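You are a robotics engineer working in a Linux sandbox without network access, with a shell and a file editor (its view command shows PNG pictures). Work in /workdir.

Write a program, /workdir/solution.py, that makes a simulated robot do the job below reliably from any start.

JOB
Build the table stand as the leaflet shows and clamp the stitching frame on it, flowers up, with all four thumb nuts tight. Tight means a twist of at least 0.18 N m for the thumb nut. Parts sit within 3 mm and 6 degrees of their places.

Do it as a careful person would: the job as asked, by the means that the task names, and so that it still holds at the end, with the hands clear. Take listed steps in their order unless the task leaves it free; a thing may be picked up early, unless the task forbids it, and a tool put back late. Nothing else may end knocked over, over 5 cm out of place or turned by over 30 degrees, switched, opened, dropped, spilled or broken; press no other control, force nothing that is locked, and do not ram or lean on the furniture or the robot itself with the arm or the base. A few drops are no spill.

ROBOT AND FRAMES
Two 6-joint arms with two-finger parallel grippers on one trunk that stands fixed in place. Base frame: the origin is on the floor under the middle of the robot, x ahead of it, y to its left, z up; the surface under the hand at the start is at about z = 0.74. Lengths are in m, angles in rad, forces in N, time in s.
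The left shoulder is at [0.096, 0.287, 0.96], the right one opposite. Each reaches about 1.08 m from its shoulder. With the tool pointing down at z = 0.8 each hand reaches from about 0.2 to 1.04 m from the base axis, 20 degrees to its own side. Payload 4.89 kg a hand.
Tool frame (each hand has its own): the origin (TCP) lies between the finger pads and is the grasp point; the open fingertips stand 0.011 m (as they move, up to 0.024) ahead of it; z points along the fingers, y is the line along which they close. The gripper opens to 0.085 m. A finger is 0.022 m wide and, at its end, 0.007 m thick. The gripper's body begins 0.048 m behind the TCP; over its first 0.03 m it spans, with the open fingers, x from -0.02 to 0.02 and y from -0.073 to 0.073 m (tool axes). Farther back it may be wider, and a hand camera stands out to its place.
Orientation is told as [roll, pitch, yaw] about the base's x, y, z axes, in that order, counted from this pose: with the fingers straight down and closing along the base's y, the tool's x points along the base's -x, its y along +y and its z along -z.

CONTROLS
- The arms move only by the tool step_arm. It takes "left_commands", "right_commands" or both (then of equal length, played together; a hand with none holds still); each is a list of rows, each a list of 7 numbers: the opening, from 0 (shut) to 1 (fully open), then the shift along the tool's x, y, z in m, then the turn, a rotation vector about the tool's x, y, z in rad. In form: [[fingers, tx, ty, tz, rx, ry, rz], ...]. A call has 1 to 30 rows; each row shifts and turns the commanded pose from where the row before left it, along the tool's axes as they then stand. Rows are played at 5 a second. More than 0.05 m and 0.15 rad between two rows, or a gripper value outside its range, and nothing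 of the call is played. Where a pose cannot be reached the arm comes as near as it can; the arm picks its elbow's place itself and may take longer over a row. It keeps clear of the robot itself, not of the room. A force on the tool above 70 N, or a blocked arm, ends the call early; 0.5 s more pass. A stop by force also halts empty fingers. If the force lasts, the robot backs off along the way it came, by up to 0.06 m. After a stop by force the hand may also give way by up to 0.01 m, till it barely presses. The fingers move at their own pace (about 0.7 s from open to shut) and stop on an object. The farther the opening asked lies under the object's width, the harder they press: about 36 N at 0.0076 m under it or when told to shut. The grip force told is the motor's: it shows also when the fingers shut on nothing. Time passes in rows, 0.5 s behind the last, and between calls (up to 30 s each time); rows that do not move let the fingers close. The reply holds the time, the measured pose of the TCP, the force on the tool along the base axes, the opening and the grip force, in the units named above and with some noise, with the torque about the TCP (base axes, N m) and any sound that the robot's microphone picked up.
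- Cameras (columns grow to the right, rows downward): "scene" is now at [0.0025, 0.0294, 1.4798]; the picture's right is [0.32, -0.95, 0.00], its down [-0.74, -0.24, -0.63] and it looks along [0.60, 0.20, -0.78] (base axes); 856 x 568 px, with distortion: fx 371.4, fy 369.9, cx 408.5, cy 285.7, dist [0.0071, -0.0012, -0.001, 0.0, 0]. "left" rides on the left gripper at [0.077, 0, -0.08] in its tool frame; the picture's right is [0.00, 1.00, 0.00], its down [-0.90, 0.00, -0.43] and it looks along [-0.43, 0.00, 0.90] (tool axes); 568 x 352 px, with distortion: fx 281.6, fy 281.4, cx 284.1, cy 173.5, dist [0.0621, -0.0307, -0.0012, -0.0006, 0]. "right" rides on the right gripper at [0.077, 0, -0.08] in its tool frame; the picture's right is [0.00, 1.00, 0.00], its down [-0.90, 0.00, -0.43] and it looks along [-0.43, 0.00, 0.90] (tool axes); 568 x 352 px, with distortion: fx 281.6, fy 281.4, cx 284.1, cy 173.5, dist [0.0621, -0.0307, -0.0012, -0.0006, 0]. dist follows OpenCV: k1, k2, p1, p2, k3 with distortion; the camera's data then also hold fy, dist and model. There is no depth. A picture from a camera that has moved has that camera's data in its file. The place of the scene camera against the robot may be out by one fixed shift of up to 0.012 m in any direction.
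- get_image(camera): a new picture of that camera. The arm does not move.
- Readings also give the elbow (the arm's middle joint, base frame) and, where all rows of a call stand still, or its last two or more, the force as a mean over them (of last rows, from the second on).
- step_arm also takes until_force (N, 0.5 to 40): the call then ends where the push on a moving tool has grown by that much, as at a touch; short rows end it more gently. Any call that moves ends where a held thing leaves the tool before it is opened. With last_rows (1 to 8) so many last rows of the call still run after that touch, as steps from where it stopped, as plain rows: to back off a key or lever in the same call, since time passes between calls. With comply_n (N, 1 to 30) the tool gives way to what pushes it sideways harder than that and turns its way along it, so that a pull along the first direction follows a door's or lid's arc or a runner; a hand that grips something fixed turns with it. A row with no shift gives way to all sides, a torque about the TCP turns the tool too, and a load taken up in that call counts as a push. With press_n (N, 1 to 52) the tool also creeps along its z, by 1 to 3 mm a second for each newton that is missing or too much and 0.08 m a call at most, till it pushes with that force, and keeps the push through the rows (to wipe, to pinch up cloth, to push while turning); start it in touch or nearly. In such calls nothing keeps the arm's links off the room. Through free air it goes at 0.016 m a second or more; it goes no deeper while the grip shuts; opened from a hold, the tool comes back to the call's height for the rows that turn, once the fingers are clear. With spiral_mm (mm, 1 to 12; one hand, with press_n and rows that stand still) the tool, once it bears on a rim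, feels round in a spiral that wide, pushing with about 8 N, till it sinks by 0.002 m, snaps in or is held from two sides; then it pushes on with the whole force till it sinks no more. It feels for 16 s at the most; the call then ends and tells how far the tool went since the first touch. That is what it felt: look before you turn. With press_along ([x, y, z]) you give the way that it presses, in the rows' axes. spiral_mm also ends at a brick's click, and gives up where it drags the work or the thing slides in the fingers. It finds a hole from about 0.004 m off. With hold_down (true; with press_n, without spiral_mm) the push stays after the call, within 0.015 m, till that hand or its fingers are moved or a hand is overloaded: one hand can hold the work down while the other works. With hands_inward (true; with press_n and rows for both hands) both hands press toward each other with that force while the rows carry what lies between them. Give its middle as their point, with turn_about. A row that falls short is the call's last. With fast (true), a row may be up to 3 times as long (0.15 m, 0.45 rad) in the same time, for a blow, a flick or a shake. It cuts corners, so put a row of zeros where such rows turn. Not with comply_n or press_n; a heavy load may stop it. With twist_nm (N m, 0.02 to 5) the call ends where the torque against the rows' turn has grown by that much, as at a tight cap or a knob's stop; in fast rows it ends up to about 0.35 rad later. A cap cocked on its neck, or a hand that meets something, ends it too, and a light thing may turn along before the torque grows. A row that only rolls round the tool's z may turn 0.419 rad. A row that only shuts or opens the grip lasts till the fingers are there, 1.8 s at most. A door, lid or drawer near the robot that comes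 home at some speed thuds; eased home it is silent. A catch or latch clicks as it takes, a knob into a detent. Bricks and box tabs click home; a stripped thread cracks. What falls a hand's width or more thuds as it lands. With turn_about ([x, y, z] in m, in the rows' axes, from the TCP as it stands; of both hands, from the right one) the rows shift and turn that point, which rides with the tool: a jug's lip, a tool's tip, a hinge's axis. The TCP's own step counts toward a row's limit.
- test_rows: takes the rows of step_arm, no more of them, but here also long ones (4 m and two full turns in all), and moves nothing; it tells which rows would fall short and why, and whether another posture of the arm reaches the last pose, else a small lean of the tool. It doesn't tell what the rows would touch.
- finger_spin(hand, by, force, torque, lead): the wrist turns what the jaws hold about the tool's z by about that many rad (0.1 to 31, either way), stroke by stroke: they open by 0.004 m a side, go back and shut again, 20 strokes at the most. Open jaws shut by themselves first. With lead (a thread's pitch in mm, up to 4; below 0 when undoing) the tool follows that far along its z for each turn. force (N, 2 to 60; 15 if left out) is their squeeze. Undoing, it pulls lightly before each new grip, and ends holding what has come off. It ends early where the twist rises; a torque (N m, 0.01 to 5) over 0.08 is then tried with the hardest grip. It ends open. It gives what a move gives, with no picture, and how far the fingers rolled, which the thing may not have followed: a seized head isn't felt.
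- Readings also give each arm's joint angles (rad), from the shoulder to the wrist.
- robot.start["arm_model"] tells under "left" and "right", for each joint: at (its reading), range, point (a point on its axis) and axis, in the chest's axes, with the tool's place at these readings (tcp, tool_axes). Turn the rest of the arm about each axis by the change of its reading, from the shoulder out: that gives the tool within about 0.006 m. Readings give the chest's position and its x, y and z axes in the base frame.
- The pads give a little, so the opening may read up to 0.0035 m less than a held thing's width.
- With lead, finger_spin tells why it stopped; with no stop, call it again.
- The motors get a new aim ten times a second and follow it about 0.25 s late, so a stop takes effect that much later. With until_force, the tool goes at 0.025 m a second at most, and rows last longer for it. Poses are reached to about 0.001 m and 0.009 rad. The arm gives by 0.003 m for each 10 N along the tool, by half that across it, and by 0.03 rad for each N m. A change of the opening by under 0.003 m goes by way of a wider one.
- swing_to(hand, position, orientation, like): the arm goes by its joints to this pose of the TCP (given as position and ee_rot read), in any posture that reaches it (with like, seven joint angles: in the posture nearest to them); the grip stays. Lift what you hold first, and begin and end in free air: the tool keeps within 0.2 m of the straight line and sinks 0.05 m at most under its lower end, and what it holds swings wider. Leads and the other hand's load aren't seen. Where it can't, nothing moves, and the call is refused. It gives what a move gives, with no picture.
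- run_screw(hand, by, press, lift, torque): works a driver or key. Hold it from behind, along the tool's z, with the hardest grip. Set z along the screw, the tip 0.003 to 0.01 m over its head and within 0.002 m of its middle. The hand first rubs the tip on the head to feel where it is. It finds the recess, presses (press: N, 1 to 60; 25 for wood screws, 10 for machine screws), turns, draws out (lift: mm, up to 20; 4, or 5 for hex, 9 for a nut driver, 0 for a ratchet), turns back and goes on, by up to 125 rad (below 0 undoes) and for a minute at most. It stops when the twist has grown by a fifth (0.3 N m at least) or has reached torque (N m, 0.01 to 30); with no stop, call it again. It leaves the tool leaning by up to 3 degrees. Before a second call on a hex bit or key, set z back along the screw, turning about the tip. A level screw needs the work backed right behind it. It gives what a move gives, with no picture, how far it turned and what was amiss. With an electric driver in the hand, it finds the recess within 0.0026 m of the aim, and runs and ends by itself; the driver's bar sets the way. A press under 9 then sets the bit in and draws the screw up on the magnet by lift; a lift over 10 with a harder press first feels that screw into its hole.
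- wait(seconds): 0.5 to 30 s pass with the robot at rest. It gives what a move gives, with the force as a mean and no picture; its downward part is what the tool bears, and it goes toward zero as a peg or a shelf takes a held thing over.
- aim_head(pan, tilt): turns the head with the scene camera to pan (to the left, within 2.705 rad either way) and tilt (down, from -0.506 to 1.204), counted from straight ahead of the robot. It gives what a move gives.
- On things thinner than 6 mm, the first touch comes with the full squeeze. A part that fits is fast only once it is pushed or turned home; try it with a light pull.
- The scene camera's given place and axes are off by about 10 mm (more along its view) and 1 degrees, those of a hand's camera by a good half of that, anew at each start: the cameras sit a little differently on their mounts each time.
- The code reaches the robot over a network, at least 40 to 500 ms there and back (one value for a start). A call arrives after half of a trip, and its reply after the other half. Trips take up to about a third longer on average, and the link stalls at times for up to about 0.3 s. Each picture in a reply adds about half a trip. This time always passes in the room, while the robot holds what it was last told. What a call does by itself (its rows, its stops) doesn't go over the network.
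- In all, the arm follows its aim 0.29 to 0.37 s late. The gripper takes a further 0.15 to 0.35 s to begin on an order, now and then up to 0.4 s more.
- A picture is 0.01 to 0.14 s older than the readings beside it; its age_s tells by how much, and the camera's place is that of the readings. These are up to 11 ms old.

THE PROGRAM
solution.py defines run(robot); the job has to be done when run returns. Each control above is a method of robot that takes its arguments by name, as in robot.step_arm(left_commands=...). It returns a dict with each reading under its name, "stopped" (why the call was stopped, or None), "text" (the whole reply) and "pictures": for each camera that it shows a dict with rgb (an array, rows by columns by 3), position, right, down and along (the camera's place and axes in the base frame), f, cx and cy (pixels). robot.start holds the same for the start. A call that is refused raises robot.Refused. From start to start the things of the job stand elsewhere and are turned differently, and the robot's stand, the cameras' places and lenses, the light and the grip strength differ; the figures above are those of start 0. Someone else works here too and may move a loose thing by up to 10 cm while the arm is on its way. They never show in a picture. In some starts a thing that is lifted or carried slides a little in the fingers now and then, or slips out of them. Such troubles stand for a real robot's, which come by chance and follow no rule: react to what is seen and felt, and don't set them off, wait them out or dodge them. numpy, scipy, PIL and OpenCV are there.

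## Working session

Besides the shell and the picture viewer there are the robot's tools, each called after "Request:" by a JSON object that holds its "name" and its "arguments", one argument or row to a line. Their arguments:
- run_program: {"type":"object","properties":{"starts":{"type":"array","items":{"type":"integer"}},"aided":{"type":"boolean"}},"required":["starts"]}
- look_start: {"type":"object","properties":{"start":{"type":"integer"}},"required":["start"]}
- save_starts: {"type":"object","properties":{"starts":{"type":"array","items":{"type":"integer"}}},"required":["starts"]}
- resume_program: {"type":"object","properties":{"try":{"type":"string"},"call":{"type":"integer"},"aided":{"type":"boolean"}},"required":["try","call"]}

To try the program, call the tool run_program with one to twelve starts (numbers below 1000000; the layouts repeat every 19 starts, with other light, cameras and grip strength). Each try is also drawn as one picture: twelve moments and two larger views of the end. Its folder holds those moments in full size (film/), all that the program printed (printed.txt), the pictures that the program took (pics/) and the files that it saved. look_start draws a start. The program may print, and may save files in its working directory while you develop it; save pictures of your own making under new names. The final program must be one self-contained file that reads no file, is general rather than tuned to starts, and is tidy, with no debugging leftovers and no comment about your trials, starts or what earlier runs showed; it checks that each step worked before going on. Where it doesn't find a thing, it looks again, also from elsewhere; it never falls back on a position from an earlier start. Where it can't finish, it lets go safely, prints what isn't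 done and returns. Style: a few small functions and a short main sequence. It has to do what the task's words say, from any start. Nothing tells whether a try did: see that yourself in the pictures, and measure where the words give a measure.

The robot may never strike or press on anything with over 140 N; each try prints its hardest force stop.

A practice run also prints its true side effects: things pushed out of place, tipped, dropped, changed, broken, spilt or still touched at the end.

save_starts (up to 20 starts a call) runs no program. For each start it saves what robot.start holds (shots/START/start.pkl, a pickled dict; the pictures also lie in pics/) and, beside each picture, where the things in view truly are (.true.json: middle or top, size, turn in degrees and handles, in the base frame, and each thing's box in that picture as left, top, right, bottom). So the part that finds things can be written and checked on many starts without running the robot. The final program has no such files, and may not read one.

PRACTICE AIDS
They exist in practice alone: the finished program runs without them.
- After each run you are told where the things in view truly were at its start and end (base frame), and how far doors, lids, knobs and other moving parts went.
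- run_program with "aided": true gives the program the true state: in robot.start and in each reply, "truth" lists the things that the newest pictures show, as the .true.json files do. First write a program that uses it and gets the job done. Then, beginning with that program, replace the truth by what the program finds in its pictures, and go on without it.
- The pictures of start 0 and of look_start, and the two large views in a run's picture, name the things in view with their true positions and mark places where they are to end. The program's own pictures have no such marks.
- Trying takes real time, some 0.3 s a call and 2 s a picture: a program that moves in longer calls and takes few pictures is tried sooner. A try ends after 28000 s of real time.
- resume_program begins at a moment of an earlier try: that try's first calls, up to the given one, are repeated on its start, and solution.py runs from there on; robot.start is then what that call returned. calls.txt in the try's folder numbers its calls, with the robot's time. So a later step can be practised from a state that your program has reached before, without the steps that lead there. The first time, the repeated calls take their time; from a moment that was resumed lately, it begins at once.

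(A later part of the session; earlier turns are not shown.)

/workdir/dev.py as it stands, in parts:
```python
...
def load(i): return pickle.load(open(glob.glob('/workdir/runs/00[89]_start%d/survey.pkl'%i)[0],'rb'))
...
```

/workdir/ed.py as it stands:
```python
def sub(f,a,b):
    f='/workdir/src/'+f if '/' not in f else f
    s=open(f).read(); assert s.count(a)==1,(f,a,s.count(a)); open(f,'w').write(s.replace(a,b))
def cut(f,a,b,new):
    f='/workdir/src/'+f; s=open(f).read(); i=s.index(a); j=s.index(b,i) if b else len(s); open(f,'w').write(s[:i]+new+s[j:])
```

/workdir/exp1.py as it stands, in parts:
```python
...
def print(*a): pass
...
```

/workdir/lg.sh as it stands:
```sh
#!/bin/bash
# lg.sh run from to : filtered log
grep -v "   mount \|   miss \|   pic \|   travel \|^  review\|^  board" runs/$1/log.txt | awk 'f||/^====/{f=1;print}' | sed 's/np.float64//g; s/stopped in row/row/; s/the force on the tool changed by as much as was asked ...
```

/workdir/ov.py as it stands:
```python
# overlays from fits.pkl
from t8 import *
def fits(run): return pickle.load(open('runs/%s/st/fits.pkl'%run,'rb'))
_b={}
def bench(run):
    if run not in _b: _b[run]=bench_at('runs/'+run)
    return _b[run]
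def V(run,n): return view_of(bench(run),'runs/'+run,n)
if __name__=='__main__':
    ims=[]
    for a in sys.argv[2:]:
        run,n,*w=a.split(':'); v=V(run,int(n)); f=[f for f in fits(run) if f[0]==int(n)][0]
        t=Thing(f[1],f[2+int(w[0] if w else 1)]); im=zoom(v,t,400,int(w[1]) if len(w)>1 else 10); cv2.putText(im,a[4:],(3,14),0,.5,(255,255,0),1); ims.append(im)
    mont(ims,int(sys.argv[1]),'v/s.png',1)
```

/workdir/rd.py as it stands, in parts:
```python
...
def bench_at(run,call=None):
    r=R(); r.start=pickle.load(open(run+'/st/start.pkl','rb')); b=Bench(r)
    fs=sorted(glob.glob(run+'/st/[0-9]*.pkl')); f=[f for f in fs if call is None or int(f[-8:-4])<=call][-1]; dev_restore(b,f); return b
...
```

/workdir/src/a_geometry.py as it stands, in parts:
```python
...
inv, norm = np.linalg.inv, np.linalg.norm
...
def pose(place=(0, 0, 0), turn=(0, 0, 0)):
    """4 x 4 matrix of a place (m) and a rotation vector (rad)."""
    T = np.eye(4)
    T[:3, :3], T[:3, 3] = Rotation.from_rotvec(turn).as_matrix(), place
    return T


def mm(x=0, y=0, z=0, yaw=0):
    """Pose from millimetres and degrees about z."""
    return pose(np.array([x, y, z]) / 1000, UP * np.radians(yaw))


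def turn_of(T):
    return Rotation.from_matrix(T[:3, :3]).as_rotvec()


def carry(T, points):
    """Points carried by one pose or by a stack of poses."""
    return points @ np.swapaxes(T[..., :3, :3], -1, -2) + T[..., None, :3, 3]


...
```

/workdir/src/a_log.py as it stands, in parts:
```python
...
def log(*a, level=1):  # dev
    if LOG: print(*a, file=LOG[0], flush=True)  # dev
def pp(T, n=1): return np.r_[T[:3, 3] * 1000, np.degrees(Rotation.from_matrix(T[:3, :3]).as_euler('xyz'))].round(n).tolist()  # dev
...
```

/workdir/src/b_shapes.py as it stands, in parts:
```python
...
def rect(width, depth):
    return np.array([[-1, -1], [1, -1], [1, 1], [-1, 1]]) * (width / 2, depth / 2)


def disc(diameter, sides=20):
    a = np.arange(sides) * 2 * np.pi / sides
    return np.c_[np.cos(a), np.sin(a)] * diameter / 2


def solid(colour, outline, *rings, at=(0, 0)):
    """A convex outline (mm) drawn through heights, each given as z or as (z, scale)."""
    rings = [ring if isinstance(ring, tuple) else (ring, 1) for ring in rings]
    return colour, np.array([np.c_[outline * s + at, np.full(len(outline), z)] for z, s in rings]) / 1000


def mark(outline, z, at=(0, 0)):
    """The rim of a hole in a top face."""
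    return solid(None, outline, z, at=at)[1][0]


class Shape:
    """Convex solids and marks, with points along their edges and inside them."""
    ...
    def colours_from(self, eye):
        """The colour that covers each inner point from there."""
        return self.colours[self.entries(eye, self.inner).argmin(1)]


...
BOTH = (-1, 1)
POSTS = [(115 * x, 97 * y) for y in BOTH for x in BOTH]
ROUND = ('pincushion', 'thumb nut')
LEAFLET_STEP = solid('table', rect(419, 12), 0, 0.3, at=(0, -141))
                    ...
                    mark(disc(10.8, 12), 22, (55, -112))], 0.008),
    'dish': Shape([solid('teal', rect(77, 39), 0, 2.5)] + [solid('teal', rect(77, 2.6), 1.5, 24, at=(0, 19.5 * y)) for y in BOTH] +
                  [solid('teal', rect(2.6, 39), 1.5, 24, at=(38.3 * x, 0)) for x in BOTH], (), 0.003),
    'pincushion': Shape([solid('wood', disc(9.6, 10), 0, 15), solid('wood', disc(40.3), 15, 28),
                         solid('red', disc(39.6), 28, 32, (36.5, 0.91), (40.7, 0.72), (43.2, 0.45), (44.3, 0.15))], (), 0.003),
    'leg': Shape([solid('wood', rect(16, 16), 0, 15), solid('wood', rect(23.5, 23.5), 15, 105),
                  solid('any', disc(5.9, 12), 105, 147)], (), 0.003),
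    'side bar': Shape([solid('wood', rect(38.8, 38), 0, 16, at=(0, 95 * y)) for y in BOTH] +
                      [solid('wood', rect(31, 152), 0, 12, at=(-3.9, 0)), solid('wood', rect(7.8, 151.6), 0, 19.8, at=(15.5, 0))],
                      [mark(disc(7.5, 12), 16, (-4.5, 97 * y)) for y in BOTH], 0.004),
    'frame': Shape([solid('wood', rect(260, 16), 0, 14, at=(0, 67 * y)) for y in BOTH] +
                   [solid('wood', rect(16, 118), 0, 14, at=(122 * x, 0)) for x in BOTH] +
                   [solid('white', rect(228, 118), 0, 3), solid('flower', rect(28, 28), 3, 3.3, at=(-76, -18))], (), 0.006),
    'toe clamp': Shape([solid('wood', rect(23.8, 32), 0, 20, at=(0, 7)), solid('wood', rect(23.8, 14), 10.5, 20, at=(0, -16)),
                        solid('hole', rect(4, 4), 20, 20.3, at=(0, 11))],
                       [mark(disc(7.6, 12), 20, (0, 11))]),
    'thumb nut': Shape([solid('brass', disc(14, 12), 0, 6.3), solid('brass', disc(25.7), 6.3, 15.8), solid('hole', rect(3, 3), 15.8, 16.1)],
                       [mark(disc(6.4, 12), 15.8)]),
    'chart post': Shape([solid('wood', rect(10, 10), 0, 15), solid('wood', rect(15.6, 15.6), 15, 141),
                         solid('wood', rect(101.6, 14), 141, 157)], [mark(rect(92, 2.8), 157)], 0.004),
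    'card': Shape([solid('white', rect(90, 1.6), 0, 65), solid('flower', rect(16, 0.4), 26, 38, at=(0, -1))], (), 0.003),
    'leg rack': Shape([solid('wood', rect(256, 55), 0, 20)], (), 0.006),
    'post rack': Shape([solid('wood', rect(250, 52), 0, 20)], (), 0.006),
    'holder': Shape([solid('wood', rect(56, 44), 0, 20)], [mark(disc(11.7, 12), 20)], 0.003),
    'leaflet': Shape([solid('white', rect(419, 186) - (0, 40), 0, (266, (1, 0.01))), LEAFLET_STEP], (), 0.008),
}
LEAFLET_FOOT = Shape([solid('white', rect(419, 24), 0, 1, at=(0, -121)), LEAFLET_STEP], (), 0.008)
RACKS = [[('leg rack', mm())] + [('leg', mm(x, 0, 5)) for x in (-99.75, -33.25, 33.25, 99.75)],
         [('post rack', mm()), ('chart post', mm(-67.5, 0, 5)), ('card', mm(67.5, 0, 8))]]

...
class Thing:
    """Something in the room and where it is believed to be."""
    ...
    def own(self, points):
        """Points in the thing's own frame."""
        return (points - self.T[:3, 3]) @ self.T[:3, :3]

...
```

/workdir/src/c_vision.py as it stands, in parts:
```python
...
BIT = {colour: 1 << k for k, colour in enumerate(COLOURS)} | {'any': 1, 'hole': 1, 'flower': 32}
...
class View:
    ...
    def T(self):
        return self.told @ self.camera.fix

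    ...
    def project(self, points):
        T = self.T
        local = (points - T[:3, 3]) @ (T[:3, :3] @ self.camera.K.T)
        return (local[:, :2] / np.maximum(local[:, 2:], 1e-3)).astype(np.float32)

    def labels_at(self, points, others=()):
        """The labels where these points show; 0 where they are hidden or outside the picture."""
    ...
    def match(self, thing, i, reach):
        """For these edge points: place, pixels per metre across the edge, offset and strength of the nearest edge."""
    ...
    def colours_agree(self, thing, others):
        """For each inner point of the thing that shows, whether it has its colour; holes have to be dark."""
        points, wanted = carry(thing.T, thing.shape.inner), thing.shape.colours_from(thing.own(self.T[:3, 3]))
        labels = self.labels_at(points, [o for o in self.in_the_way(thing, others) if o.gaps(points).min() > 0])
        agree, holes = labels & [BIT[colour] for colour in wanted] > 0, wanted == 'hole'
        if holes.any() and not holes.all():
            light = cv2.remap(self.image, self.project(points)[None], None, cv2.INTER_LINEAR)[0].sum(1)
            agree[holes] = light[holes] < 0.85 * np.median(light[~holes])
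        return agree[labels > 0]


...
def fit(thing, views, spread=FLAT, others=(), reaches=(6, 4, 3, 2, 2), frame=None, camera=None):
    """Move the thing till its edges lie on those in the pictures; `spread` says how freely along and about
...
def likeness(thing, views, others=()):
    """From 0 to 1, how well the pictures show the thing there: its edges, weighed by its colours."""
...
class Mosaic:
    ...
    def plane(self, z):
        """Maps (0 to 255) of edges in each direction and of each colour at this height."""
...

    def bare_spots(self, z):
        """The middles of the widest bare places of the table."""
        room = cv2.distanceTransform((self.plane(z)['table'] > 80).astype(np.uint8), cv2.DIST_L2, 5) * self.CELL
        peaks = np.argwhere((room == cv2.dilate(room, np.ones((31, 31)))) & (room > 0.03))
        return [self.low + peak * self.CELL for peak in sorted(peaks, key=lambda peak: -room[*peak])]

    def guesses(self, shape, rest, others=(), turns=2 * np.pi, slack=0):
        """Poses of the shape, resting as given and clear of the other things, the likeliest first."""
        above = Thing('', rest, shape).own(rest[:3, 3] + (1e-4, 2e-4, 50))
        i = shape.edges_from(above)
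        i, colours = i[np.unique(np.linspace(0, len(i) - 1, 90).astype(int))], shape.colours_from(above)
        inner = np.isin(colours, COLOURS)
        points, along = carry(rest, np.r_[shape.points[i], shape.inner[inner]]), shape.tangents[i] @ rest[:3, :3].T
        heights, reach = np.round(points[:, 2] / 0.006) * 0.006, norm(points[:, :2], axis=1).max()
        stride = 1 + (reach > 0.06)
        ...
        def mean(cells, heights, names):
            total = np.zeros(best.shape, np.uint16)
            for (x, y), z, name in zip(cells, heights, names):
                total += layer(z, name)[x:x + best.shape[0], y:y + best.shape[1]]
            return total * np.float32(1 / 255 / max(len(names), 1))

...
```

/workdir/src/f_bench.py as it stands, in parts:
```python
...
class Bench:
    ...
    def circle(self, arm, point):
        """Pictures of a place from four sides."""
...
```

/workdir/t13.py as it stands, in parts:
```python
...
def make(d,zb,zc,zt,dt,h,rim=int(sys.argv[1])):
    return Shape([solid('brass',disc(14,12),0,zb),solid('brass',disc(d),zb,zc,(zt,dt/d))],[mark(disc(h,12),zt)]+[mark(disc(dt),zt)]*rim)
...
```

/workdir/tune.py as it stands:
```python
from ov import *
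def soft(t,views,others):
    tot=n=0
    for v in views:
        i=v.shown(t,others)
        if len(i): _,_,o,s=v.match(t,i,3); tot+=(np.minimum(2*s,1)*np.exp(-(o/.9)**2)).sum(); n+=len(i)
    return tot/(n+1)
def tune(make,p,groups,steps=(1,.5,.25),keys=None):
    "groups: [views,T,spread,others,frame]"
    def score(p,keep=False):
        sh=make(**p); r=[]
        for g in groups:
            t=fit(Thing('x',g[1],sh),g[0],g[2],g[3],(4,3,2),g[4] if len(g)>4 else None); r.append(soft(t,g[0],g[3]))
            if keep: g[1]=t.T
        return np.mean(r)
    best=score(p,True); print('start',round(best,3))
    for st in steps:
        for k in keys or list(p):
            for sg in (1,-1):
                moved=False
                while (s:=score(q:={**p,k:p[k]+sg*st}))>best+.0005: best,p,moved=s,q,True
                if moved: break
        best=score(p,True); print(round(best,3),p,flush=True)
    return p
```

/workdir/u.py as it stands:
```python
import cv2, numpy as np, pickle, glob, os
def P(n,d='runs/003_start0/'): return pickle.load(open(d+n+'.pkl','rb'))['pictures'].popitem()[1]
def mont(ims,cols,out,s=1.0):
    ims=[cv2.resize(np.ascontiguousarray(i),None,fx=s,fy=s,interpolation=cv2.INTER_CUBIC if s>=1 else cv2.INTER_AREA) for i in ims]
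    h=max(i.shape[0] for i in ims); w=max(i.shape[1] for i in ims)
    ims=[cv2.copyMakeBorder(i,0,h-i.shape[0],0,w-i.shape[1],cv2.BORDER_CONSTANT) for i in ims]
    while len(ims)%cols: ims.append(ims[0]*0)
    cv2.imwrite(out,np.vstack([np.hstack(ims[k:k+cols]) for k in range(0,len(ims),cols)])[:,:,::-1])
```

```bash
cd /workdir && export OMP_NUM_THREADS=1; cat >> tune.py <<'E'
import re
def tagged(run):
    tags=[];c=None
    for l in open('runs/%s/log.txt'%run):
        if l.startswith('  seen'): c='S'
        elif l.startswith('  in hand'): c='H'
        elif l.startswith('  placed'): c='P'
        elif l.startswith('     firm'): m=re.match(r'\s+firm (\S+) .* free (\S+) ',l); tags.append((c,float(m[1]),float(m[2])))
    return list(zip(tags,fits(run)))
RUNS=['012_start%d'%s for s in (0,3,5,7,8,13)]
def groups(kind,runs=RUNS,most=8):
    G={'S':[],'H':[],'P':[]}
    for r in runs:
        last=None
        for (c,a,b),f in tagged(r):
            if f[1]==kind and a>.45 and b<1.1*a and c!=last:
                v=V(r,f[0]); oth=[Thing(k,T) for k,T in f[5] if norm(T[:3,3]-f[3][:3,3])<.25]
                G[c].append([[v],f[3],(.002,.0005,0,0,0,.003),(),v.tool] if c=='H' else [[v],f[3],(.002,.002,0,0,0,.05),oth])
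            last=c if f[1]==kind else None
    return {k:g[::max(1,len(g)//most)][:most] for k,g in G.items()}
def bias(sh,H):
    out=[]
    for g in H:
        a=fit(Thing('x',g[1],sh),g[0],g[2],(),(4,3,2),g[4]); t=fit(Thing('x',a.T,sh),g[0],(0.002, 0.0002, 0.002, .002, 0.05, 0.003),(),(6,4,3,2,2),g[4])
        q=pp(inv(g[4])@t.T@inv(a.T)@g[4]); out.append([q[0],q[2],q[4],round(likeness(a,g[0]),2),round(likeness(t,g[0]),2)])
    print('x z pitch firm free',*out,sep='\n  ')
E
cat > t14.py <<'E'
from tune import *
M={'leg':(lambda w,top,sd,st,tw: Shape([solid('wood', rect(tw, tw), 0, 15), solid('wood', rect(w, w), 15, top),solid('any', disc(sd, 12), top, st)], (), 0.003),dict(w=23.5,top=105,sd=5.9,st=147,tw=16)),
'frame':(lambda L,W,r,e,h,c: Shape([solid('wood', rect(L, r), 0, h, at=(0, (W-r)/2 * y)) for y in BOTH] +[solid('wood', rect(e, W-2*r), 0, h, at=((L-e)/2 * x, 0)) for x in BOTH] +[solid('white', rect(L-2*e, W-2*r), 0, c)], (), 0.006),dict(L=260,W=150,r=16,e=16,h=14,c=3)),
'toe clamp':(lambda w,L,h,u,b,hy,hd: Shape([solid('wood', rect(w, b), 0, h, at=(0, (L-b)/2)), solid('wood', rect(w, L-b), u, h, at=(0, -b/2))],[mark(disc(hd, 12), h, (0, hy))]),dict(w=23.8,L=46,h=20,u=10.5,b=32,hy=11,hd=7.6)),
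'chart post':(lambda s,L,w,z0,z1,sl,sw: Shape([solid('wood', rect(10, 10), 0, 15), solid('wood', rect(s, s), 15, z0),solid('wood', rect(L, w), z0, z1)], [mark(rect(sl, sw), z1)], 0.004),dict(s=15.6,L=101.6,w=14,z0=141,z1=157,sl=92,sw=2.8)),
'side bar':(lambda w,L,b,h,m,f,fh,hx,hd: Shape([solid('wood', rect(w, b), 0, h, at=(0, (L-b)/2 * y)) for y in BOTH] +[solid('wood', rect(w-f, L-2*b), 0, m, at=(-f/2, 0)), solid('wood', rect(f, L-2*b-.4), 0, fh, at=((w-f)/2, 0))],[mark(disc(hd, 12), h, (hx, 97 * y)) for y in BOTH], 0.004),dict(w=38.8,L=228,b=38,h=16,m=12,f=7.8,fh=19.8,hx=-4.5,hd=7.5)),
'pincushion':(lambda d,z0,z1,dd,a,b,c,top: Shape([solid('wood', disc(9.6, 10), 0, z0), solid('wood', disc(d), z0, z1),solid('red', disc(dd), z1, 32, (a, 0.91), (b, 0.72), (c, 0.45), (top, 0.15))], (), 0.003),dict(d=40.3,z0=15,z1=28,dd=39.6,a=36.5,b=40.7,c=43.2,top=44.3)),
'dish':(lambda L,W,t,h,f: Shape([solid('teal', rect(L-t, W-t), 0, f)] + [solid('teal', rect(L-t, t), 1.5, h, at=(0, (W-t)/2 * y)) for y in BOTH] +[solid('teal', rect(t, W-t), 1.5, h, at=((L-t)/2 * x, 0)) for x in BOTH], (), 0.003),dict(L=79.2,W=41.6,t=2.6,h=24,f=2.5))}
for k in sys.argv[1:]:
    G=groups(k); print(k,{c:len(g) for c,g in G.items()}); make,p=M[k]; p=tune(make,p,sum(G.values(),[]),(.5,.25)); bias(make(**p),G['H'])
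E
(python t14.py leg frame dish pincushion > v/a.txt 2>&1 &  python t14.py "toe clamp" "chart post" "side bar" > v/b.txt 2>&1; wait); cat v/a.txt v/b.txt | tr -d '\n' | sed 's/  \[/ [/g; s/x z pitch/\nx z pitch/g; s/\]\([a-z]\)/]\n\1/g'
```

```text
leg {'S': 8, 'H': 8, 'P': 8}start 0.7320.739 {'w': 23.5, 'top': 104.5, 'sd': 5.9, 'st': 147, 'tw': 16}0.739 {'w': 23.5, 'top': 104.5, 'sd': 5.9, 'st': 147, 'tw': 16}
x z pitch firm free [-0.1, -0.7, 0.2, 0.74, 0.77] [-1.7, 0.7, 2.8, 0.7, 0.74] [0.2, -0.3, -0.1, 0.8, 0.8] [-0.0, -0.1, 0.2, 0.65, 0.72] [-0.8, -1.2, 0.8, 0.69, 0.72] [-0.4, 0.4, 0.4, 0.71, 0.71] [-0.0, -0.0, 0.0, 0.76, 0.76] [0.4, -0.2, -0.3, 0.53, 0.56]
frame {'S': 5, 'H': 2, 'P': 4}start 0.7810.82 {'L': 260, 'W': 149.5, 'r': 16, 'e': 15.5, 'h': 14, 'c': 3}0.831 {'L': 259.25, 'W': 149.75, 'r': 16, 'e': 15.5, 'h': 14, 'c': 3}
x z pitch firm free [0.1, 0.0, -0.2, 0.77, 0.78] [0.0, 0.0, -0.1, 0.65, 0.66]
dish {'S': 6, 'H': 4, 'P': 6}start 0.6470.647 {'L': 79.2, 'W': 41.6, 't': 2.6, 'h': 24, 'f': 2.5}0.662 {'L': 79.2, 'W': 41.6, 't': 2.35, 'h': 23.75, 'f': 2.5}
x z pitch firm free [-0.2, 0.3, -0.6, 0.63, 0.65] [-0.3, -0.2, 1.2, 0.52, 0.53] [0.1, -0.3, 0.5, 0.76, 0.78] [0.1, -0.0, 1.1, 0.65, 0.66]
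pincushion {'S': 6, 'H': 4, 'P': 5}start 0.7280.791 {'d': 39.8, 'z0': 14.5, 'z1': 29.0, 'dd': 39.6, 'a': 36.5, 'b': 41.2, 'c': 43.2, 'top': 44.3}0.806 {'d': 40.05, 'z0': 15.0, 'z1': 29.0, 'dd': 39.85, 'a': 36.25, 'b': 41.45, 'c': 43.2, 'top': 44.3}
x z pitch firm free [-0.2, 0.1, 0.3, 0.77, 0.79] [-0.1, 0.0, 0.2, 0.78, 0.78] [-0.1, 0.2, 0.0, 0.63, 0.63] [0.5, -1.0, 0.1, 0.74, 0.78]
toe clamp {'S': 8, 'H': 8, 'P': 8}start 0.7880.794 {'w': 23.8, 'L': 46, 'h': 20, 'u': 11.0, 'b': 32, 'hy': 11, 'hd': 7.6}0.794 {'w': 23.8, 'L': 46, 'h': 20, 'u': 11.0, 'b': 32, 'hy': 11, 'hd': 7.6}
x z pitch firm free [0.3, -0.4, 0.1, 0.83, 0.84] [0.0, -0.2, 0.2, 0.82, 0.82] [0.1, -0.2, 0.1, 0.84, 0.85] [-0.2, 0.0, 0.3, 0.84, 0.86] [0.0, -0.1, -0.0, 0.84, 0.84] [-0.4, -0.2, 2.3, 0.73, 0.78] [-0.4, 0.4, 0.3, 0.74, 0.79] [0.2, -0.2, -0.6, 0.77, 0.8]
chart post {'S': 3, 'H': 3, 'P': 3}start 0.7960.817 {'s': 14.1, 'L': 101.6, 'w': 14, 'z0': 139.0, 'z1': 157, 'sl': 92, 'sw': 2.8}0.819 {'s': 14.1, 'L': 101.85, 'w': 14, 'z0': 139.25, 'z1': 157, 'sl': 92, 'sw': 2.8}
x z pitch firm free [-0.1, -0.5, 0.8, 0.86, 0.86] [-0.2, 0.2, 0.5, 0.85, 0.85] [1.5, -4.7, -1.2, 0.76, 0.81]
side bar {'S': 8, 'H': 8, 'P': 8}start 0.7280.761 {'w': 38.8, 'L': 228.5, 'b': 38, 'h': 16, 'm': 12, 'f': 7.3, 'fh': 19.3, 'hx': -4.5, 'hd': 8.0}0.771 {'w': 38.8, 'L': 228.25, 'b': 38, 'h': 16, 'm': 12, 'f': 7.55, 'fh': 19.3, 'hx': -4.5, 'hd': 7.75}
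x z pitch firm free [0.0, -0.1, 0.0, 0.83, 0.83] [0.1, -0.5, 0.3, 0.81, 0.83] [-0.0, 0.3, -0.0, 0.74, 0.74] [0.0, -0.1, -0.2, 0.73, 0.74] [0.0, -0.5, -0.0, 0.71, 0.74] [0.1, 0.2, -0.3, 0.73, 0.75] [0.0, 0.0, -0.3, 0.74, 0.74] [0.0, -0.6, -0.2, 0.7, 0.72]
```

```bash
cd /workdir && export OMP_NUM_THREADS=1; cat > t15.py <<'E'
from tune import *
def G(kind,spread,others):
    out=[]
    for run,call,ns in (('012_start3',300,(83,84,85,86)),('012_start8',300,(93,94,95,96)),('012_start3',300,(116,117,118,119))):
        b=bench_at('runs/'+run,call); t=[t for t in b.all if t.kind==kind][0]
        out.append([[V(run,n) for n in ns],t.T,spread,[o for o in b.all if o.kind in others],t.T])
    return out
if sys.argv[1]=='a':
    g=G('post rack',(.004,.004,0,0,0,.03),('card',))
    mk=lambda L,W,h,hx,hd: Shape([solid('wood', rect(L,W), 0, h)], [mark(rect(hd,hd),h,(hx,0))], 0.004)
    for q in g: q[1]=fit(Thing('x',q[1]@mm(-3),mk(256,52,20,-64.5,12)),q[0],q[2],q[3]).T
    p=tune(mk,dict(L=256,W=52,h=20,hx=-64.5,hd=12),g)
    c=G('card',(.004,.004,.002,.1,.0,.03),())
    mk=lambda L,t,h: Shape([solid('white', rect(L,t), 0, h)], (), 0.003)
    for q,r in zip(c,g):
        rack=Thing('x',r[1],Shape([solid('wood', rect(p['L'],p['W']), 0, p['h'])])); q[3]=[rack]; q[2]=(.004,.004,0,.1,.0,.03)
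        q[1]=max((fit(Thing('card',q[1]@pose(turn=(a,0,0))),q[0],q[2],q[3],frame=q[4]) for a in (-.07,0,.07)),key=lambda t:soft(t,q[0],q[3])).T
    tune(mk,dict(L=90,t=1.6,h=65),c)
    for q,r in zip(c,g): print(pp(inv(r[1])@q[1]))
else:
    g=G('leg rack',(.004,.004,0,0,0,.03),())
    mk=lambda L,W,h,hx,hd: Shape([solid('wood', rect(L,W), 0, h)], [mark(rect(hd,hd),h,(hx*k/3,0)) for k in (-3,-1,1,3)], 0.004)
    p=tune(mk,dict(L=256,W=55,h=20,hx=99.75,hd=18),g)
E
(python t15.py a > v/a.txt 2>&1 &  python t15.py b > v/b.txt 2>&1; wait); cat v/a.txt v/b.txt
```

```text
start 0.774
0.783 {'L': 256, 'W': 52, 'h': 20, 'hx': -65.5, 'hd': 12}
0.786 {'L': 256, 'W': 51.5, 'h': 20, 'hx': -65.5, 'hd': 12}
0.791 {'L': 256, 'W': 51.75, 'h': 20, 'hx': -65.25, 'hd': 12}
start 0.64
0.706 {'L': 90, 't': 2.6, 'h': 65}
0.709 {'L': 89.5, 't': 2.6, 'h': 65}
0.712 {'L': 89.75, 't': 2.6, 'h': 65}
[69.7, 0.5, 8.0, 4.4, -0.0, -0.0]
[69.8, -0.3, 8.0, 3.9, 0.0, -0.1]
[69.7, 0.5, 8.0, 4.4, -0.0, -0.0]
start 0.813
0.84 {'L': 256, 'W': 56, 'h': 20, 'hx': 99.75, 'hd': 18}
0.855 {'L': 255.5, 'W': 55.5, 'h': 20.5, 'hx': 99.75, 'hd': 18}
0.858 {'L': 255.5, 'W': 55.5, 'h': 20.5, 'hx': 99.75, 'hd': 18.25}
```

```bash
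cd /workdir && export OMP_NUM_THREADS=1; cat > t16.py <<'E'
from dev import *
D=[];E=[]
for d in glob.glob('runs/012_*'):
    tr=pickle.load(open(d+'/st/trace.pkl','rb'))
    for a,b in zip(tr,tr[1:]):
        if a[0]!=b[0] or a[6] or b[6] or b[3]: continue
        P=b[2]; 
        if len(P)==5 and np.ptp(P[:,:2,3],axis=0).max()<1e-5 and .004<P[0,2,3]-P[-1,2,3]<.007 and norm(b[5])<2 and norm(a[5])<2:
            ea=a[4]@inv(a[2][-1]); dT=b[4]@inv(a[4])
            D.append(np.r_[(b[4]-a[4])[:2,3]*1e3,np.degrees(turn_of(dT)), (a[4]-P[-1])[:2,3]*1e3,(b[4]-P[-1])[:2,3]*1e3,np.degrees(turn_of(b[4]@inv(P[-1])))])
D=np.array(D); print(len(D)); print(D[:25]); print(D.std(0)); print(np.corrcoef(D[:,5],D[:,7])[0,1],np.corrcoef(D[:,6],D[:,8])[0,1])
E
python t16.py
```

```text
52
[[-1.6   0.4  -0.11  0.    0.    1.3  -0.33 -0.3   0.07 -0.   -0.15  0.18]
 [ 0.1   0.1  -0.16  0.5   0.    0.45 -0.39  0.55 -0.29 -0.01  0.14  0.  ]
 [-0.1  -0.2  -0.22 -0.14 -0.   -0.33  0.63 -0.43  0.43 -0.19 -0.13 -0.1 ]
 [ 0.9  -0.3  -0.03 -0.23  0.   -0.91  0.55 -0.01  0.25  0.03 -0.11  0.16]
 [ 0.3  -0.1  -0.    0.    0.   -0.14  0.16  0.16  0.06 -0.07 -0.01  0.01]
 [-0.7  -0.5   0.    0.    0.    0.2  -0.33 -0.5  -0.83 -0.1  -0.1   0.01]
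 [-0.2   0.5  -0.    0.   -0.06  0.8  -0.3   0.6   0.2  -0.11 -0.04  0.15]
 [ 0.    0.1  -0.23  0.55 -0.    0.21 -0.08  0.21  0.02 -0.09  0.16 -0.2 ]
 [-0.2   0.6  -0.   -0.    0.    0.33 -0.3   0.13  0.3  -0.11 -0.03 -0.02]
 [ 0.1  -0.2  -0.16  0.45  0.4  -0.05  0.04  0.05 -0.16 -0.02  0.21  0.17]
 [ 0.6  -0.6  -0.   -0.   -0.   -1.07  0.49 -0.47 -0.11 -0.12  0.01 -0.1 ]
 [-1.2   0.4   0.   -0.    0.    0.63  0.05 -0.57  0.45 -0.13  0.12  0.02]
 [-0.5  -0.4  -0.15  0.41 -0.34  0.38  0.63 -0.12  0.23  0.01  0.24 -0.09]
 [-0.3   0.6   0.24  0.1   0.51  1.19 -0.68  0.89 -0.08  0.14 -0.13  0.2 ]
 [ 0.9   0.3   0.    0.    0.   -1.25  0.02 -0.35  0.32  0.26  0.21  0.07]
 [-2.   -0.1  -0.   -0.06  0.11  0.65  0.97 -1.35  0.87 -0.01 -0.26 -0.02]
 [ 0.9  -1.    0.    0.    0.   -0.41 -0.34  0.49 -1.34  0.31 -0.02 -0.23]
 [ 1.8   2.    0.    0.    0.11  0.9  -0.57  2.7   1.43 -0.12 -0.11  0.28]
 [-0.1   0.9   0.   -0.   -0.   -0.29 -0.28 -0.39  0.62 -0.2   0.13  0.05]
 [ 0.4   1.2  -0.53 -0.2   0.   -0.5  -0.   -0.1   1.2  -0.25 -0.1  -0.02]
 [ 0.    0.1  -0.01 -0.11  0.02 -0.49  2.03 -0.49  2.13 -0.1  -0.18 -0.21]
 [ 0.3  -1.6  -0.06 -0.   -0.06  0.08  1.79  0.38  0.19  0.11 -0.15  0.06]
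 [-0.6  -0.7   0.   -0.   -0.    1.07 -0.19  0.47 -0.89 -0.26 -0.17  0.02]
 [-0.7  -0.2   0.    0.   -0.    0.83  0.73  0.13  0.53 -0.34 -0.17  0.15]
 [ 1.1   0.4   0.    0.    0.   -1.19 -0.47 -0.09 -0.07 -0.21 -0.11  0.  ]]
[0.79 0.67 0.15 0.17 0.2  0.66 0.64 0.64 0.63 0.16 0.15 0.14]
0.2709447792543435 0.43605798561409836
```

```bash
cd /workdir && show(){ ./lg.sh $1 1 900 140 | grep -v "^====\|^  in hand\|^  seen\|search" | awk -v k="$2" -v n=$3 '/^[a-z]/{if(index($0,k)==1)c++; else if(c==n)exit} c==n' | sed 's/, 0.0, 0.0,/,/g; s/, /,/g; s/  */ /g' | cut -c1-112; }; show 012_start3 "side bar" 2; show 012_start5 "side bar" 1; show 012_start5 leg 2;  show 012_start8 leg 4
```

```text
side bar [-120.0,0.0,112.0,180.0] True 0.27 left [902.3,580.8,739.5,123.5] [-15.0,0.0,25.8,180.0,0.0,90.0] 0.
 firm 0.9 [0.2,0.8,0.0,-0.1] free 0.9 [0.3,0.8,-0.4,-0.6,-0.5,-0.1]
 gripped 39.1 of 39.0 miss [ 0.85 -0. 2.06] [0.4 0.8 0.4] 355.1
 firm 0.71 [-0.4,0.2,0.0,-0.0,-0.0,-0.1] free 0.7 [-0.3,0.1,-0.3,-0.0,-0.8,-0.0]
 stand 0.69 187 [0.78,-0.46,0.0,0.15]
 peck 0 [-0.6,-0.96,40.9,-0.06,0.64,0.07] F [-0.3 -0.1 4.5] M [0.02 0.37 0.02] 363.7
 peck 1 [-0.4,-0.96,40.8,-0.07,0.52,0.01] F [0.7 0.3 5.3] M [0.02 0.36 0.03] 366.6
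 peck 2 [0.2,-2.96,42.8,-0.14,-0.74,0.07] F [-0.7 -0.7 7. ] M [ 0. -0.27 0.02] 369.6
 peck 3 [1.5,-1.06,41.4,0.27,0.39,-0.04] F [-1. 0.2 4.2] M [ 0.02 0.27 -0.02] 372.5
 peck 4 [-0.0,-1.96,43.0,0.15,-0.7,-0.04] F [-1.1 0.3 8.2] M [ 0.02 -0.18 0.04] 375.4
 peck 5 [0.6,-1.56,41.0,0.26,0.27,-0.04] F [-0.2 -0.1 2.2] M [ 0.07 0.22 -0.01] 378.3
 peck 6 [-1.0,-1.06,40.9,0.27,0.39,-0.04] F [-0.6 0.3 4.4] M [ 0.04 0.37 -0.02] 381.3
 peck 7 [-0.4,-3.46,42.7,0.13,-0.93,-0.04] F [-1.9 -0.1 4.7] M [-0.02 -0.39 -0.01] 384.2
 peck 8 [0.6,-0.66,41.9,0.12,-0.12,-0.1] F [-0.7 -0.3 1.3] M [ 0.02 0.01 -0.01] 387.1
 lower [0.37,-1.04,3.6,0.07,-1.09,0.01] [0.1 0.8 3.1] [-0.08 -0.44 0.01] 391.0
 lower [0.27,-1.04,3.5,0.07,-1.04,-0.1] [-0.2 0.9 2.6] [-0.04 -0.43 0.01] 392.2
 placed 395.4
 firm 0.85 [0.4,-0.2,-0.0,-0.2] free 0.87 [0.4,-0.2,-0.4,-1.0,-0.4,-0.2]
side bar [120.0,0.0,112.0,0.0] True 0.27 left [620.6,512.7,739.3,-8.1] [-15.0,0.0,25.8,180.0,0.0,90.0] 0.057 
 firm 0.85 [-0.1,-0.1,0.0,-0.0] free 0.8 [-0.5,-0.2,-1.7,-1.3,-1.4,0.1]
 gripped 39.2 of 39.0 miss [-1.58 -0. -0.06] [-0.9 -0.7 1.9] 352.1
 firm 0.63 [-0.9,0.2,0.0,-0.2] free 0.68 [-1.2,-0.5,2.9,0.0,0.8,-0.1]
 stand 0.67 185 [0.26,0.55,0.0,0.07]
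 peck 0 [0.49,0.26,42.6,0.25] F [-0.6 1.5 12.6] M [0.06 0.3 0.03] 361.7
 peck 1 [0.39,1.06,42.4,-0.06,-0.11,0.13] F [-1.1 0.3 10.3] M [ 0.02 0.3 -0.03] 364.7
 peck 2 [0.89,0.06,42.7,-0.06,-0.11,0.13] F [-0.7 -0.2 8.5] M [ 0.03 -0.1 0.03] 367.7
 peck 3 [1.49,1.46,42.5,-0.17,-0.17,0.25] F [-0.2 0.6 10.1] M [-0.03 0.05 0.01] 370.7
 peck 4 [-0.41,0.16,38.9,-0.11,-0.0,0.13] F [-0.6 0.7 0.4] M [-0.01 0.01 0.05] 373.7
 lower [0.58,0.23,0.3,-0.11,-0.23,0.13] [-0.4 0.8 -0.1] [ 0.05 -0.12 0. ] 377.6
 placed 381.0
 firm 0.72 [0.6,0.8,-0.0,0.3] free 0.8 [0.2,0.7,-1.8,-2.9,0.7,0.2]
leg [-115.0,97.0,7.0,0.0] True 0.07 left [650.0,-50.1,744.3,91.0] [-0.0,0.0,107.1,180.0,0.0,180.0] 0.042 
 firm 0.79 [-0.2,-0.3,0.0,3.2] free 0.8 [-0.1,0.3,-1.5,-0.2,-0.2,2.3]
 gripped 24.0 of 24.0 miss [-0.33 -0. -1. ] [-0.1 0.5 -0.6] 202.4
 firm 0.6 [-0.1,0.2,-0.0,-0.3,0.0,0.1] free 0.51 [-2.5,0.3,1.6,-0.3,2.3,0.1]
 stand 0.79 94 [0.23,-0.1,0.0,-0.01]
 peck 0 [1.9,0.91,14.1,0.28,0.0,-0.16] F [-2. -0.1 11.2] M [-0.01 0.28 -0.01] 212.7
 peck 1 [2.1,1.91,14.9,0.23,-0.23,-0.05] F [-0.6 -0.6 8.1] M [0.03 0.11 0.04] 215.6
 peck 2 [1.6,0.71,13.6,0.22,0.12,-0.16] F [-2.3 0.8 7.8] M [-0.02 0.25 0.02] 218.7
 peck 3 [3.4,2.41,15.0,0.23,-0.4,-0.16] F [-0.5 0.9 11.4] M [0.02 0.05 0.03] 221.7
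 peck 4 [0.8,0.81,13.4,0.05,-0.17,-0.16] F [-0.3 -0.9 5. ] M [-0.07 0.06 0.05] 224.7
 peck 5 [3.1,1.01,14.9,0.23,-0.11,-0.16] F [-1.6 1.2 11.3] M [0.04 0.16 0. ] 227.7
 peck 6 [2.2,2.71,14.8,0.23,-0.17,-0.05] F [-0.9 1.6 9.8] M [0.03 0.11 0.02] 230.6
 peck 7 [1.2,-0.19,13.1,0.17,0.0,-0.16] F [-0.9 1.4 4.9] M [-0.03 0.12 0.04] 233.6
 peck 8 [3.1,2.41,14.8,0.45,-0.11,-0.05] F [-1.1 1.6 9.1] M [0.09 0.16 0.03] 236.6
 firm 0.72 [-0.2,0.0,0.0,-0.0] free 0.72 [-2.1,-0.0,0.8,0.0,1.4,0.0]
 stand 0.8 100 [0.03,0.13,0.0,-0.0]
 peck 0 [1.35,0.55,13.4,0.19,-0.11,-0.15] F [-2.2 0. 6.6] M [0. 0.19 0.05] 242.6
 peck 1 [1.35,0.65,13.4,0.19,-0.11,-0.15] F [-0.3 1.5 5.6] M [0.04 0.11 0.01] 245.5
 peck 2 [1.25,0.15,12.9,0.19,0.0,-0.1] F [-2.6 -0.1 5.8] M [-0.03 0.24 0.01] 248.5
 peck 3 [2.95,1.75,14.9,0.19,-0.29,-0.15] F [-1.7 1.5 9.2] M [-0.02 0.13 0.02] 251.5
 peck 4 [1.05,0.35,13.2,0.14,-0.23,-0.15] F [-0.4 -0.8 5.1] M [-0.04 0.1 -0.01] 254.4
 peck 5 [3.05,-0.45,14.7,0.19,-0.23,-0.15] F [-1.8 0.4 9.4] M [ 0. 0.11 -0.03] 257.4
 peck 6 [1.25,1.85,13.5,-0.27,-0.17,-0.15] F [-0.9 -1.6 5.4] M [-0.29 0.09 -0.03] 260.4
 peck 7 [1.05,-0.75,13.1,0.19,-0.23,-0.1] F [-1. 0.4 3.6] M [0.05 0.1 0.04] 263.5
 peck 8 [1.85,1.35,13.6,0.02,-0.0,-0.15] F [-1.9 -1.2 5.9] M [-0.09 0.14 0. ] 266.5
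 firm 0.72 [-0.0,0.0,-0.0,0.1,0.0,-0.0] free 0.71 [-2.3,-0.0,1.3,0.1,1.9,-0.0]
 stand 0.8 99 [-0.07,0.02,0.0,0.02]
 peck 0 [0.58,0.08,11.0,-0.08,-0.12,-0.03] F [1.5 0.5 1.1] M [-0.02 -0.07 0.01] 272.7
 lower [0.28,0.08,0.1,-0.08,-0.17,-0.03] [0.3 0.9 1.1] [ 0.04 -0.15 -0.02] 274.6
 placed 278.1
 firm 0.8 [-0.0,-0.0,0.0,0.2] free 0.84 [0.4,-0.0,-1.4,-0.0,-0.0,-0.1]
leg [-115.0,-97.0,7.0,0.0] True 0.1 right [647.2,-245.8,743.4,89.7] [0.0,-0.0,107.1,180.0,0.0,0.0] 0.042 
 firm 0.72 [-0.2,-0.4,0.0,2.3] free 0.73 [-0.3,0.3,1.5,0.1,0.1,1.4]
 gripped 24.2 of 24.0 miss [ 0.38 -0. 0.53] [ 0.5 -0.1 0.3] 329.9
 firm 0.72 [-1.0,-0.0,-0.0,-0.0,0.0,0.0] free 0.74 [-3.2,0.0,1.0,0.0,3.4,-0.0]
 stand 0.7 240 [-0.36,-1.08,0.0,-0.02]
 peck 0 [0.29,0.2,15.0,-0.29,0.03,0.19] F [0. 0.1 9.9] M [-0.14 0.06 -0.03] 342.4
 peck 1 [-0.61,0.5,14.7,-0.29,0.03,0.19] F [-0.7 0.2 8.4] M [-0.15 0.06 0. ] 345.7
 peck 2 [-0.51,-0.5,15.1,-0.29,0.03,0.19] F [-1.1 -0.2 9. ] M [-0.11 0.05 -0.04] 349.1
 peck 3 [0.69,0.7,14.7,-0.29,0.03,0.19] F [-0.3 0.2 9. ] M [-0.16 0.03 -0.01] 352.3
 peck 4 [-0.91,-0.2,14.9,-0.29,0.03,0.19] F [ 0.3 -0.1 9.3] M [-0.1 0.09 -0.04] 355.5
 peck 5 [0.39,-0.8,14.7,-0.29,0.03,0.19] F [0. 0.3 8.8] M [-0.13 0.05 -0.04] 358.8
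 peck 6 [-0.01,0.6,15.0,-0.29,0.03,0.19] F [ 1.1 0.8 10. ] M [-0.12 0.04 -0.04] 361.9
 peck 7 [-0.71,-1.2,14.9,-0.24,-0.2,0.19] F [-0.1 -0.2 8.8] M [-0.07 -0.08 -0.02] 365.2
 peck 8 [1.29,0.3,15.0,-0.29,0.03,0.19] F [-1.3 0.1 9.1] M [-0.12 0.06 -0.02] 368.4
 firm 0.68 [0.2,-0.0,0.0,0.0] free 0.77 [-2.3,0.1,0.9,0.0,3.7,-0.0]
 stand 0.71 236 [0.01,0.04,0.0,0.04]
 peck 0 [0.05,-1.44,11.91,0.12,-0.26,0.15] F [ 0.2 -1.3 3.4] M [-0.12 -0.04 -0.03] 375.4
 lower [0.25,-1.14,0.61,-0.04,-0.02,0.17] [ 0.4 -2.4 3.3] [-0.17 0. -0.02] 377.5
 placed 380.7
 firm 0.8 [0.1,0.6,0.0,1.0] free 0.81 [0.2,0.9,-0.8,-0.4,-0.1,0.3]
```

```bash
cd /workdir && cp -r src src_012
python - <<'E'
from ed import *
f='b_shapes.py'
cut(f,"    'dish': Shape(","    'leaflet': Shape(","""    'dish': Shape([solid('teal', rect(77, 39), 0, 2.5)] +
                  [solid('teal', rect(77, 2.4), 1.5, 23.8, at=(0, 19.6 * y)) for y in BOTH] +
                  [solid('teal', rect(2.4, 39), 1.5, 23.8, at=(38.4 * x, 0)) for x in BOTH], (), 0.003),
    'pincushion': Shape([solid('wood', disc(9.6, 10), 0, 15), solid('wood', disc(40), 15, 29),
                         solid('red', disc(39.8), 29, 32, (36.3, 0.91), (41.3, 0.72), (43.2, 0.45), (44.3, 0.15))], (), 0.003),
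    'leg': Shape([solid('wood', rect(16, 16), 0, 15), solid('wood', rect(23.5, 23.5), 15, 104.6),
                  solid('any', disc(5.9, 12), 104.6, 147)], (), 0.003),
    'side bar': Shape([solid('wood', rect(38.8, 38), 0, 16, at=(0, 95.1 * y)) for y in BOTH] +
                      [solid('wood', rect(31.2, 152.2), 0, 12, at=(-3.8, 0)), solid('wood', rect(7.6, 151.8), 0, 19.4, at=(15.6, 0))],
                      [mark(disc(7.7, 12), 16, (-4.5, 97 * y)) for y in BOTH], 0.004),
    'frame': Shape([solid('wood', rect(259.4, 16), 0, 14, at=(0, 66.9 * y)) for y in BOTH] +
                   [solid('wood', rect(15.6, 117.8), 0, 14, at=(121.9 * x, 0)) for x in BOTH] +
                   [solid('white', rect(228.2, 117.8), 0, 3), solid('flower', rect(34, 34), 3, 3.3, at=(-76, -18))], (), 0.006),
    'toe clamp': Shape([solid('wood', rect(23.8, 32), 0, 20, at=(0, 7)), solid('wood', rect(23.8, 14), 10.7, 20, at=(0, -16)),
                        solid('hole', rect(4, 4), 20, 20.3, at=(0, 11))], [mark(disc(7.6, 12), 20, (0, 11))]),
    'thumb nut': Shape([solid('brass', disc(14, 12), 0, 6), solid('brass', disc(25.8), 6, 14.8, (16, 0.91)),
                        solid('hole', rect(3, 3), 16, 16.3)], [mark(disc(6.6, 12), 16)]),
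    'chart post': Shape([solid('wood', rect(10, 10), 0, 15), solid('wood', rect(15.6, 15.6), 15, 140),
                         solid('wood', rect(101.8, 14), 140, 157)], [mark(rect(92, 2.8), 157)], 0.004),
    'card': Shape([solid('white', rect(89.8, 2.4), 0, 65)], (), 0.003),
    'leg rack': Shape([solid('wood', rect(255.6, 55.6), 0, 20.3)], [mark(rect(18.2, 18.2), 20.3, (x, 0)) for x in LEG_HOLES], 0.005),
    'post rack': Shape([solid('wood', rect(256, 51.8), 0, 20)], [mark(rect(12, 12), 20, (-65.25, 0))], 0.005),
    'holder': Shape([solid('wood', rect(56, 44), 0, 20)], [mark(disc(11.7, 12), 20)], 0.003),
""")
sub(f,"ROUND = (","LEG_HOLES = (-99.75, -33.25, 33.25, 99.75)\nROUND = (")
sub(f,"for x in (-99.75, -33.25, 33.25, 99.75)],","for x in LEG_HOLES],")
sub(f,"mm(-67.5, 0, 5)), ('card', mm(67.5, 0, 8))","mm(-65.25, 0, 5)), ('card', mm(69.75, 0, 8))")
f='c_vision.py'
sub(f,"        return agree[labels > 0]\n","        return np.repeat(agree, (labels > 0) * np.where(wanted == 'flower', 4, 1))\n")
sub(f,'whether it has its colour; holes have to be dark."""','whether it has its colour; holes have to be dark, flowers count more."""')
cut(f,"    def bare_spots(","    def guesses(",'''    def bare_spots(self, z):
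        """The middles of the widest bare places of the table."""
        room, spots = cv2.distanceTransform((self.plane(z)['table'] > 80).astype(np.uint8), cv2.DIST_L2, 5) * self.CELL, []
        while room.max() > 0.03:
            peak = np.unravel_index(room.argmax(), room.shape)
            spots.append(self.low + np.multiply(peak, self.CELL))
            cv2.circle(room, (int(peak[1]), int(peak[0])), 45, 0, -1)
        return spots

''')
E
cat > t17.py <<'E'
from tune import *
# frame both ways; card scores with lean
for r in RUNS[:5]:
    for (c,a,b),f in tagged(r):
        if f[1]=='frame':
            v=V(r,f[0]); oth=[Thing(k,T) for k,T in f[5]]; T=f[3] if b<1.2*a else f[4]
            print(r[4:],c,[round(likeness(fit(Thing('frame',T@mm(yaw=y)),[v],(.001,.001,0,0,0,.01),oth),[v],oth),2) for y in (0,180)],end=' ')
print()
for r in ('012_start0','012_start3','012_start8'):
    for (c,a,b),f in tagged(r):
        if f[1]=='card':
            v=V(r,f[0]); oth=[Thing(k,T) for k,T in f[5] if k!='post rack']+[Thing('post rack',f[2]@mm(-69.75,0,-8))]*(c=='S'); out=[]
            for l in (-.07,0,.07):
                t=fit(Thing('card',f[2]@pose(turn=(l,0,0))),[v],(.003,.001,0,.03,0,.02),oth,(10,6,4,3,2,2),f[2]); out.append((round(likeness(t,[v],oth),2),round(float(np.mean(v.colours_agree(t,oth))),2),pp(inv(f[2])@t.T)))
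            print(r[4:],c,f[0],max(out))
E
OMP_NUM_THREADS=1 python t17.py
```

```text
start0 S [0.75, 0.81] start0 H [0.68, 0.77] start0 P [0.78, 0.8] start3 S [0.76, 0.82] start3 H [0.65, 0.74] start3 P [0.72, 0.79] start5 S [0.74, 0.81] start5 H [0.58, 0.66] start5 P [0.69, 0.78] start7 S [0.81, 0.84] start7 H [0.61, 0.67] start7 P [0.72, 0.73] start8 S [0.79, 0.72] start8 H [0.71, 0.64] start8 P [0.84, 0.75] 
start0 S 82 (0.5, 1.0, [-0.3, -1.6, 0.0, 0.4, -0.0, 0.6])
start0 H 83 (0.72, 1.0, [-2.6, -0.2, 0.0, 0.2, -0.0, 0.0])
start0 P 84 (0.82, 1.0, [0.0, 0.6, 0.0, 1.0, 0.0, 0.1])
start3 S 82 (0.34, 0.25, [-0.9, -0.1, 0.0, 3.6, 0.0, 0.1])
start3 S 115 (0.35, 0.25, [-1.5, -0.1, 0.0, 3.2, 0.0, -0.1])
start8 S 92 (0.69, 0.75, [4.7, -1.2, 0.0, 3.9, -0.0, -0.3])
start8 S 113 (0.49, 0.5, [4.4, -1.0, 0.0, 4.2, 0.0, -0.3])
start8 S 134 (0.68, 0.75, [5.6, -1.3, 0.0, 3.9, -0.0, -0.2])
start8 S 155 (0.5, 0.5, [5.0, -1.5, 0.0, 4.1, 0.0, -0.3])
```

```bash
cd /workdir && cat > t18.py <<'E'
from tune import *
ims=[]
for r,n in (('012_start0',45),('012_start3',46)):
    f=[f for f in fits(r) if f[0]==n][0]; v=V(r,n)
    for y in (0,180):
        t=Thing('frame',f[3]@mm(yaw=y)); P=carry(t.T,t.shape.inner); w=t.shape.colours_from(t.own(v.T[:3,3])); L=v.labels_at(P)
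        print(y,[(c[:2],int(l&BIT[c]>0)) for c,l in zip(w,L) if l and c!='wood'],np.mean([l&BIT[c]>0 for c,l in zip(w,L) if l and c=='wood']))
    im=np.clip(v.image,0,255).astype('uint8').copy(); t=Thing('frame',f[3])
    for p in v.project(carry(t.T,t.shape.inner)): cv2.circle(im,(int(p[0]),int(p[1])),2,(0,0,0),-1)
    ims.append(im)
mont(ims,2,'v/s.png',1)
E
OMP_NUM_THREADS=1 python t18.py
```

```text
0 [('wh', 1), ('wh', 1), ('wh', 1), ('wh', 0), ('wh', 0), ('wh', 0), ('fl', 1), ('fl', 1), ('fl', 1), ('fl', 1)] 0.8928571428571429
180 [('wh', 1), ('wh', 1), ('wh', 1), ('wh', 0), ('wh', 0), ('wh', 0)] 1.0
0 [('wh', 1), ('wh', 1), ('wh', 1), ('wh', 0), ('wh', 0), ('wh', 0), ('fl', 1), ('fl', 0), ('fl', 1), ('fl', 1)] 0.92
180 [('wh', 1), ('wh', 1), ('wh', 1), ('wh', 0), ('wh', 0), ('wh', 0)] 1.0
```

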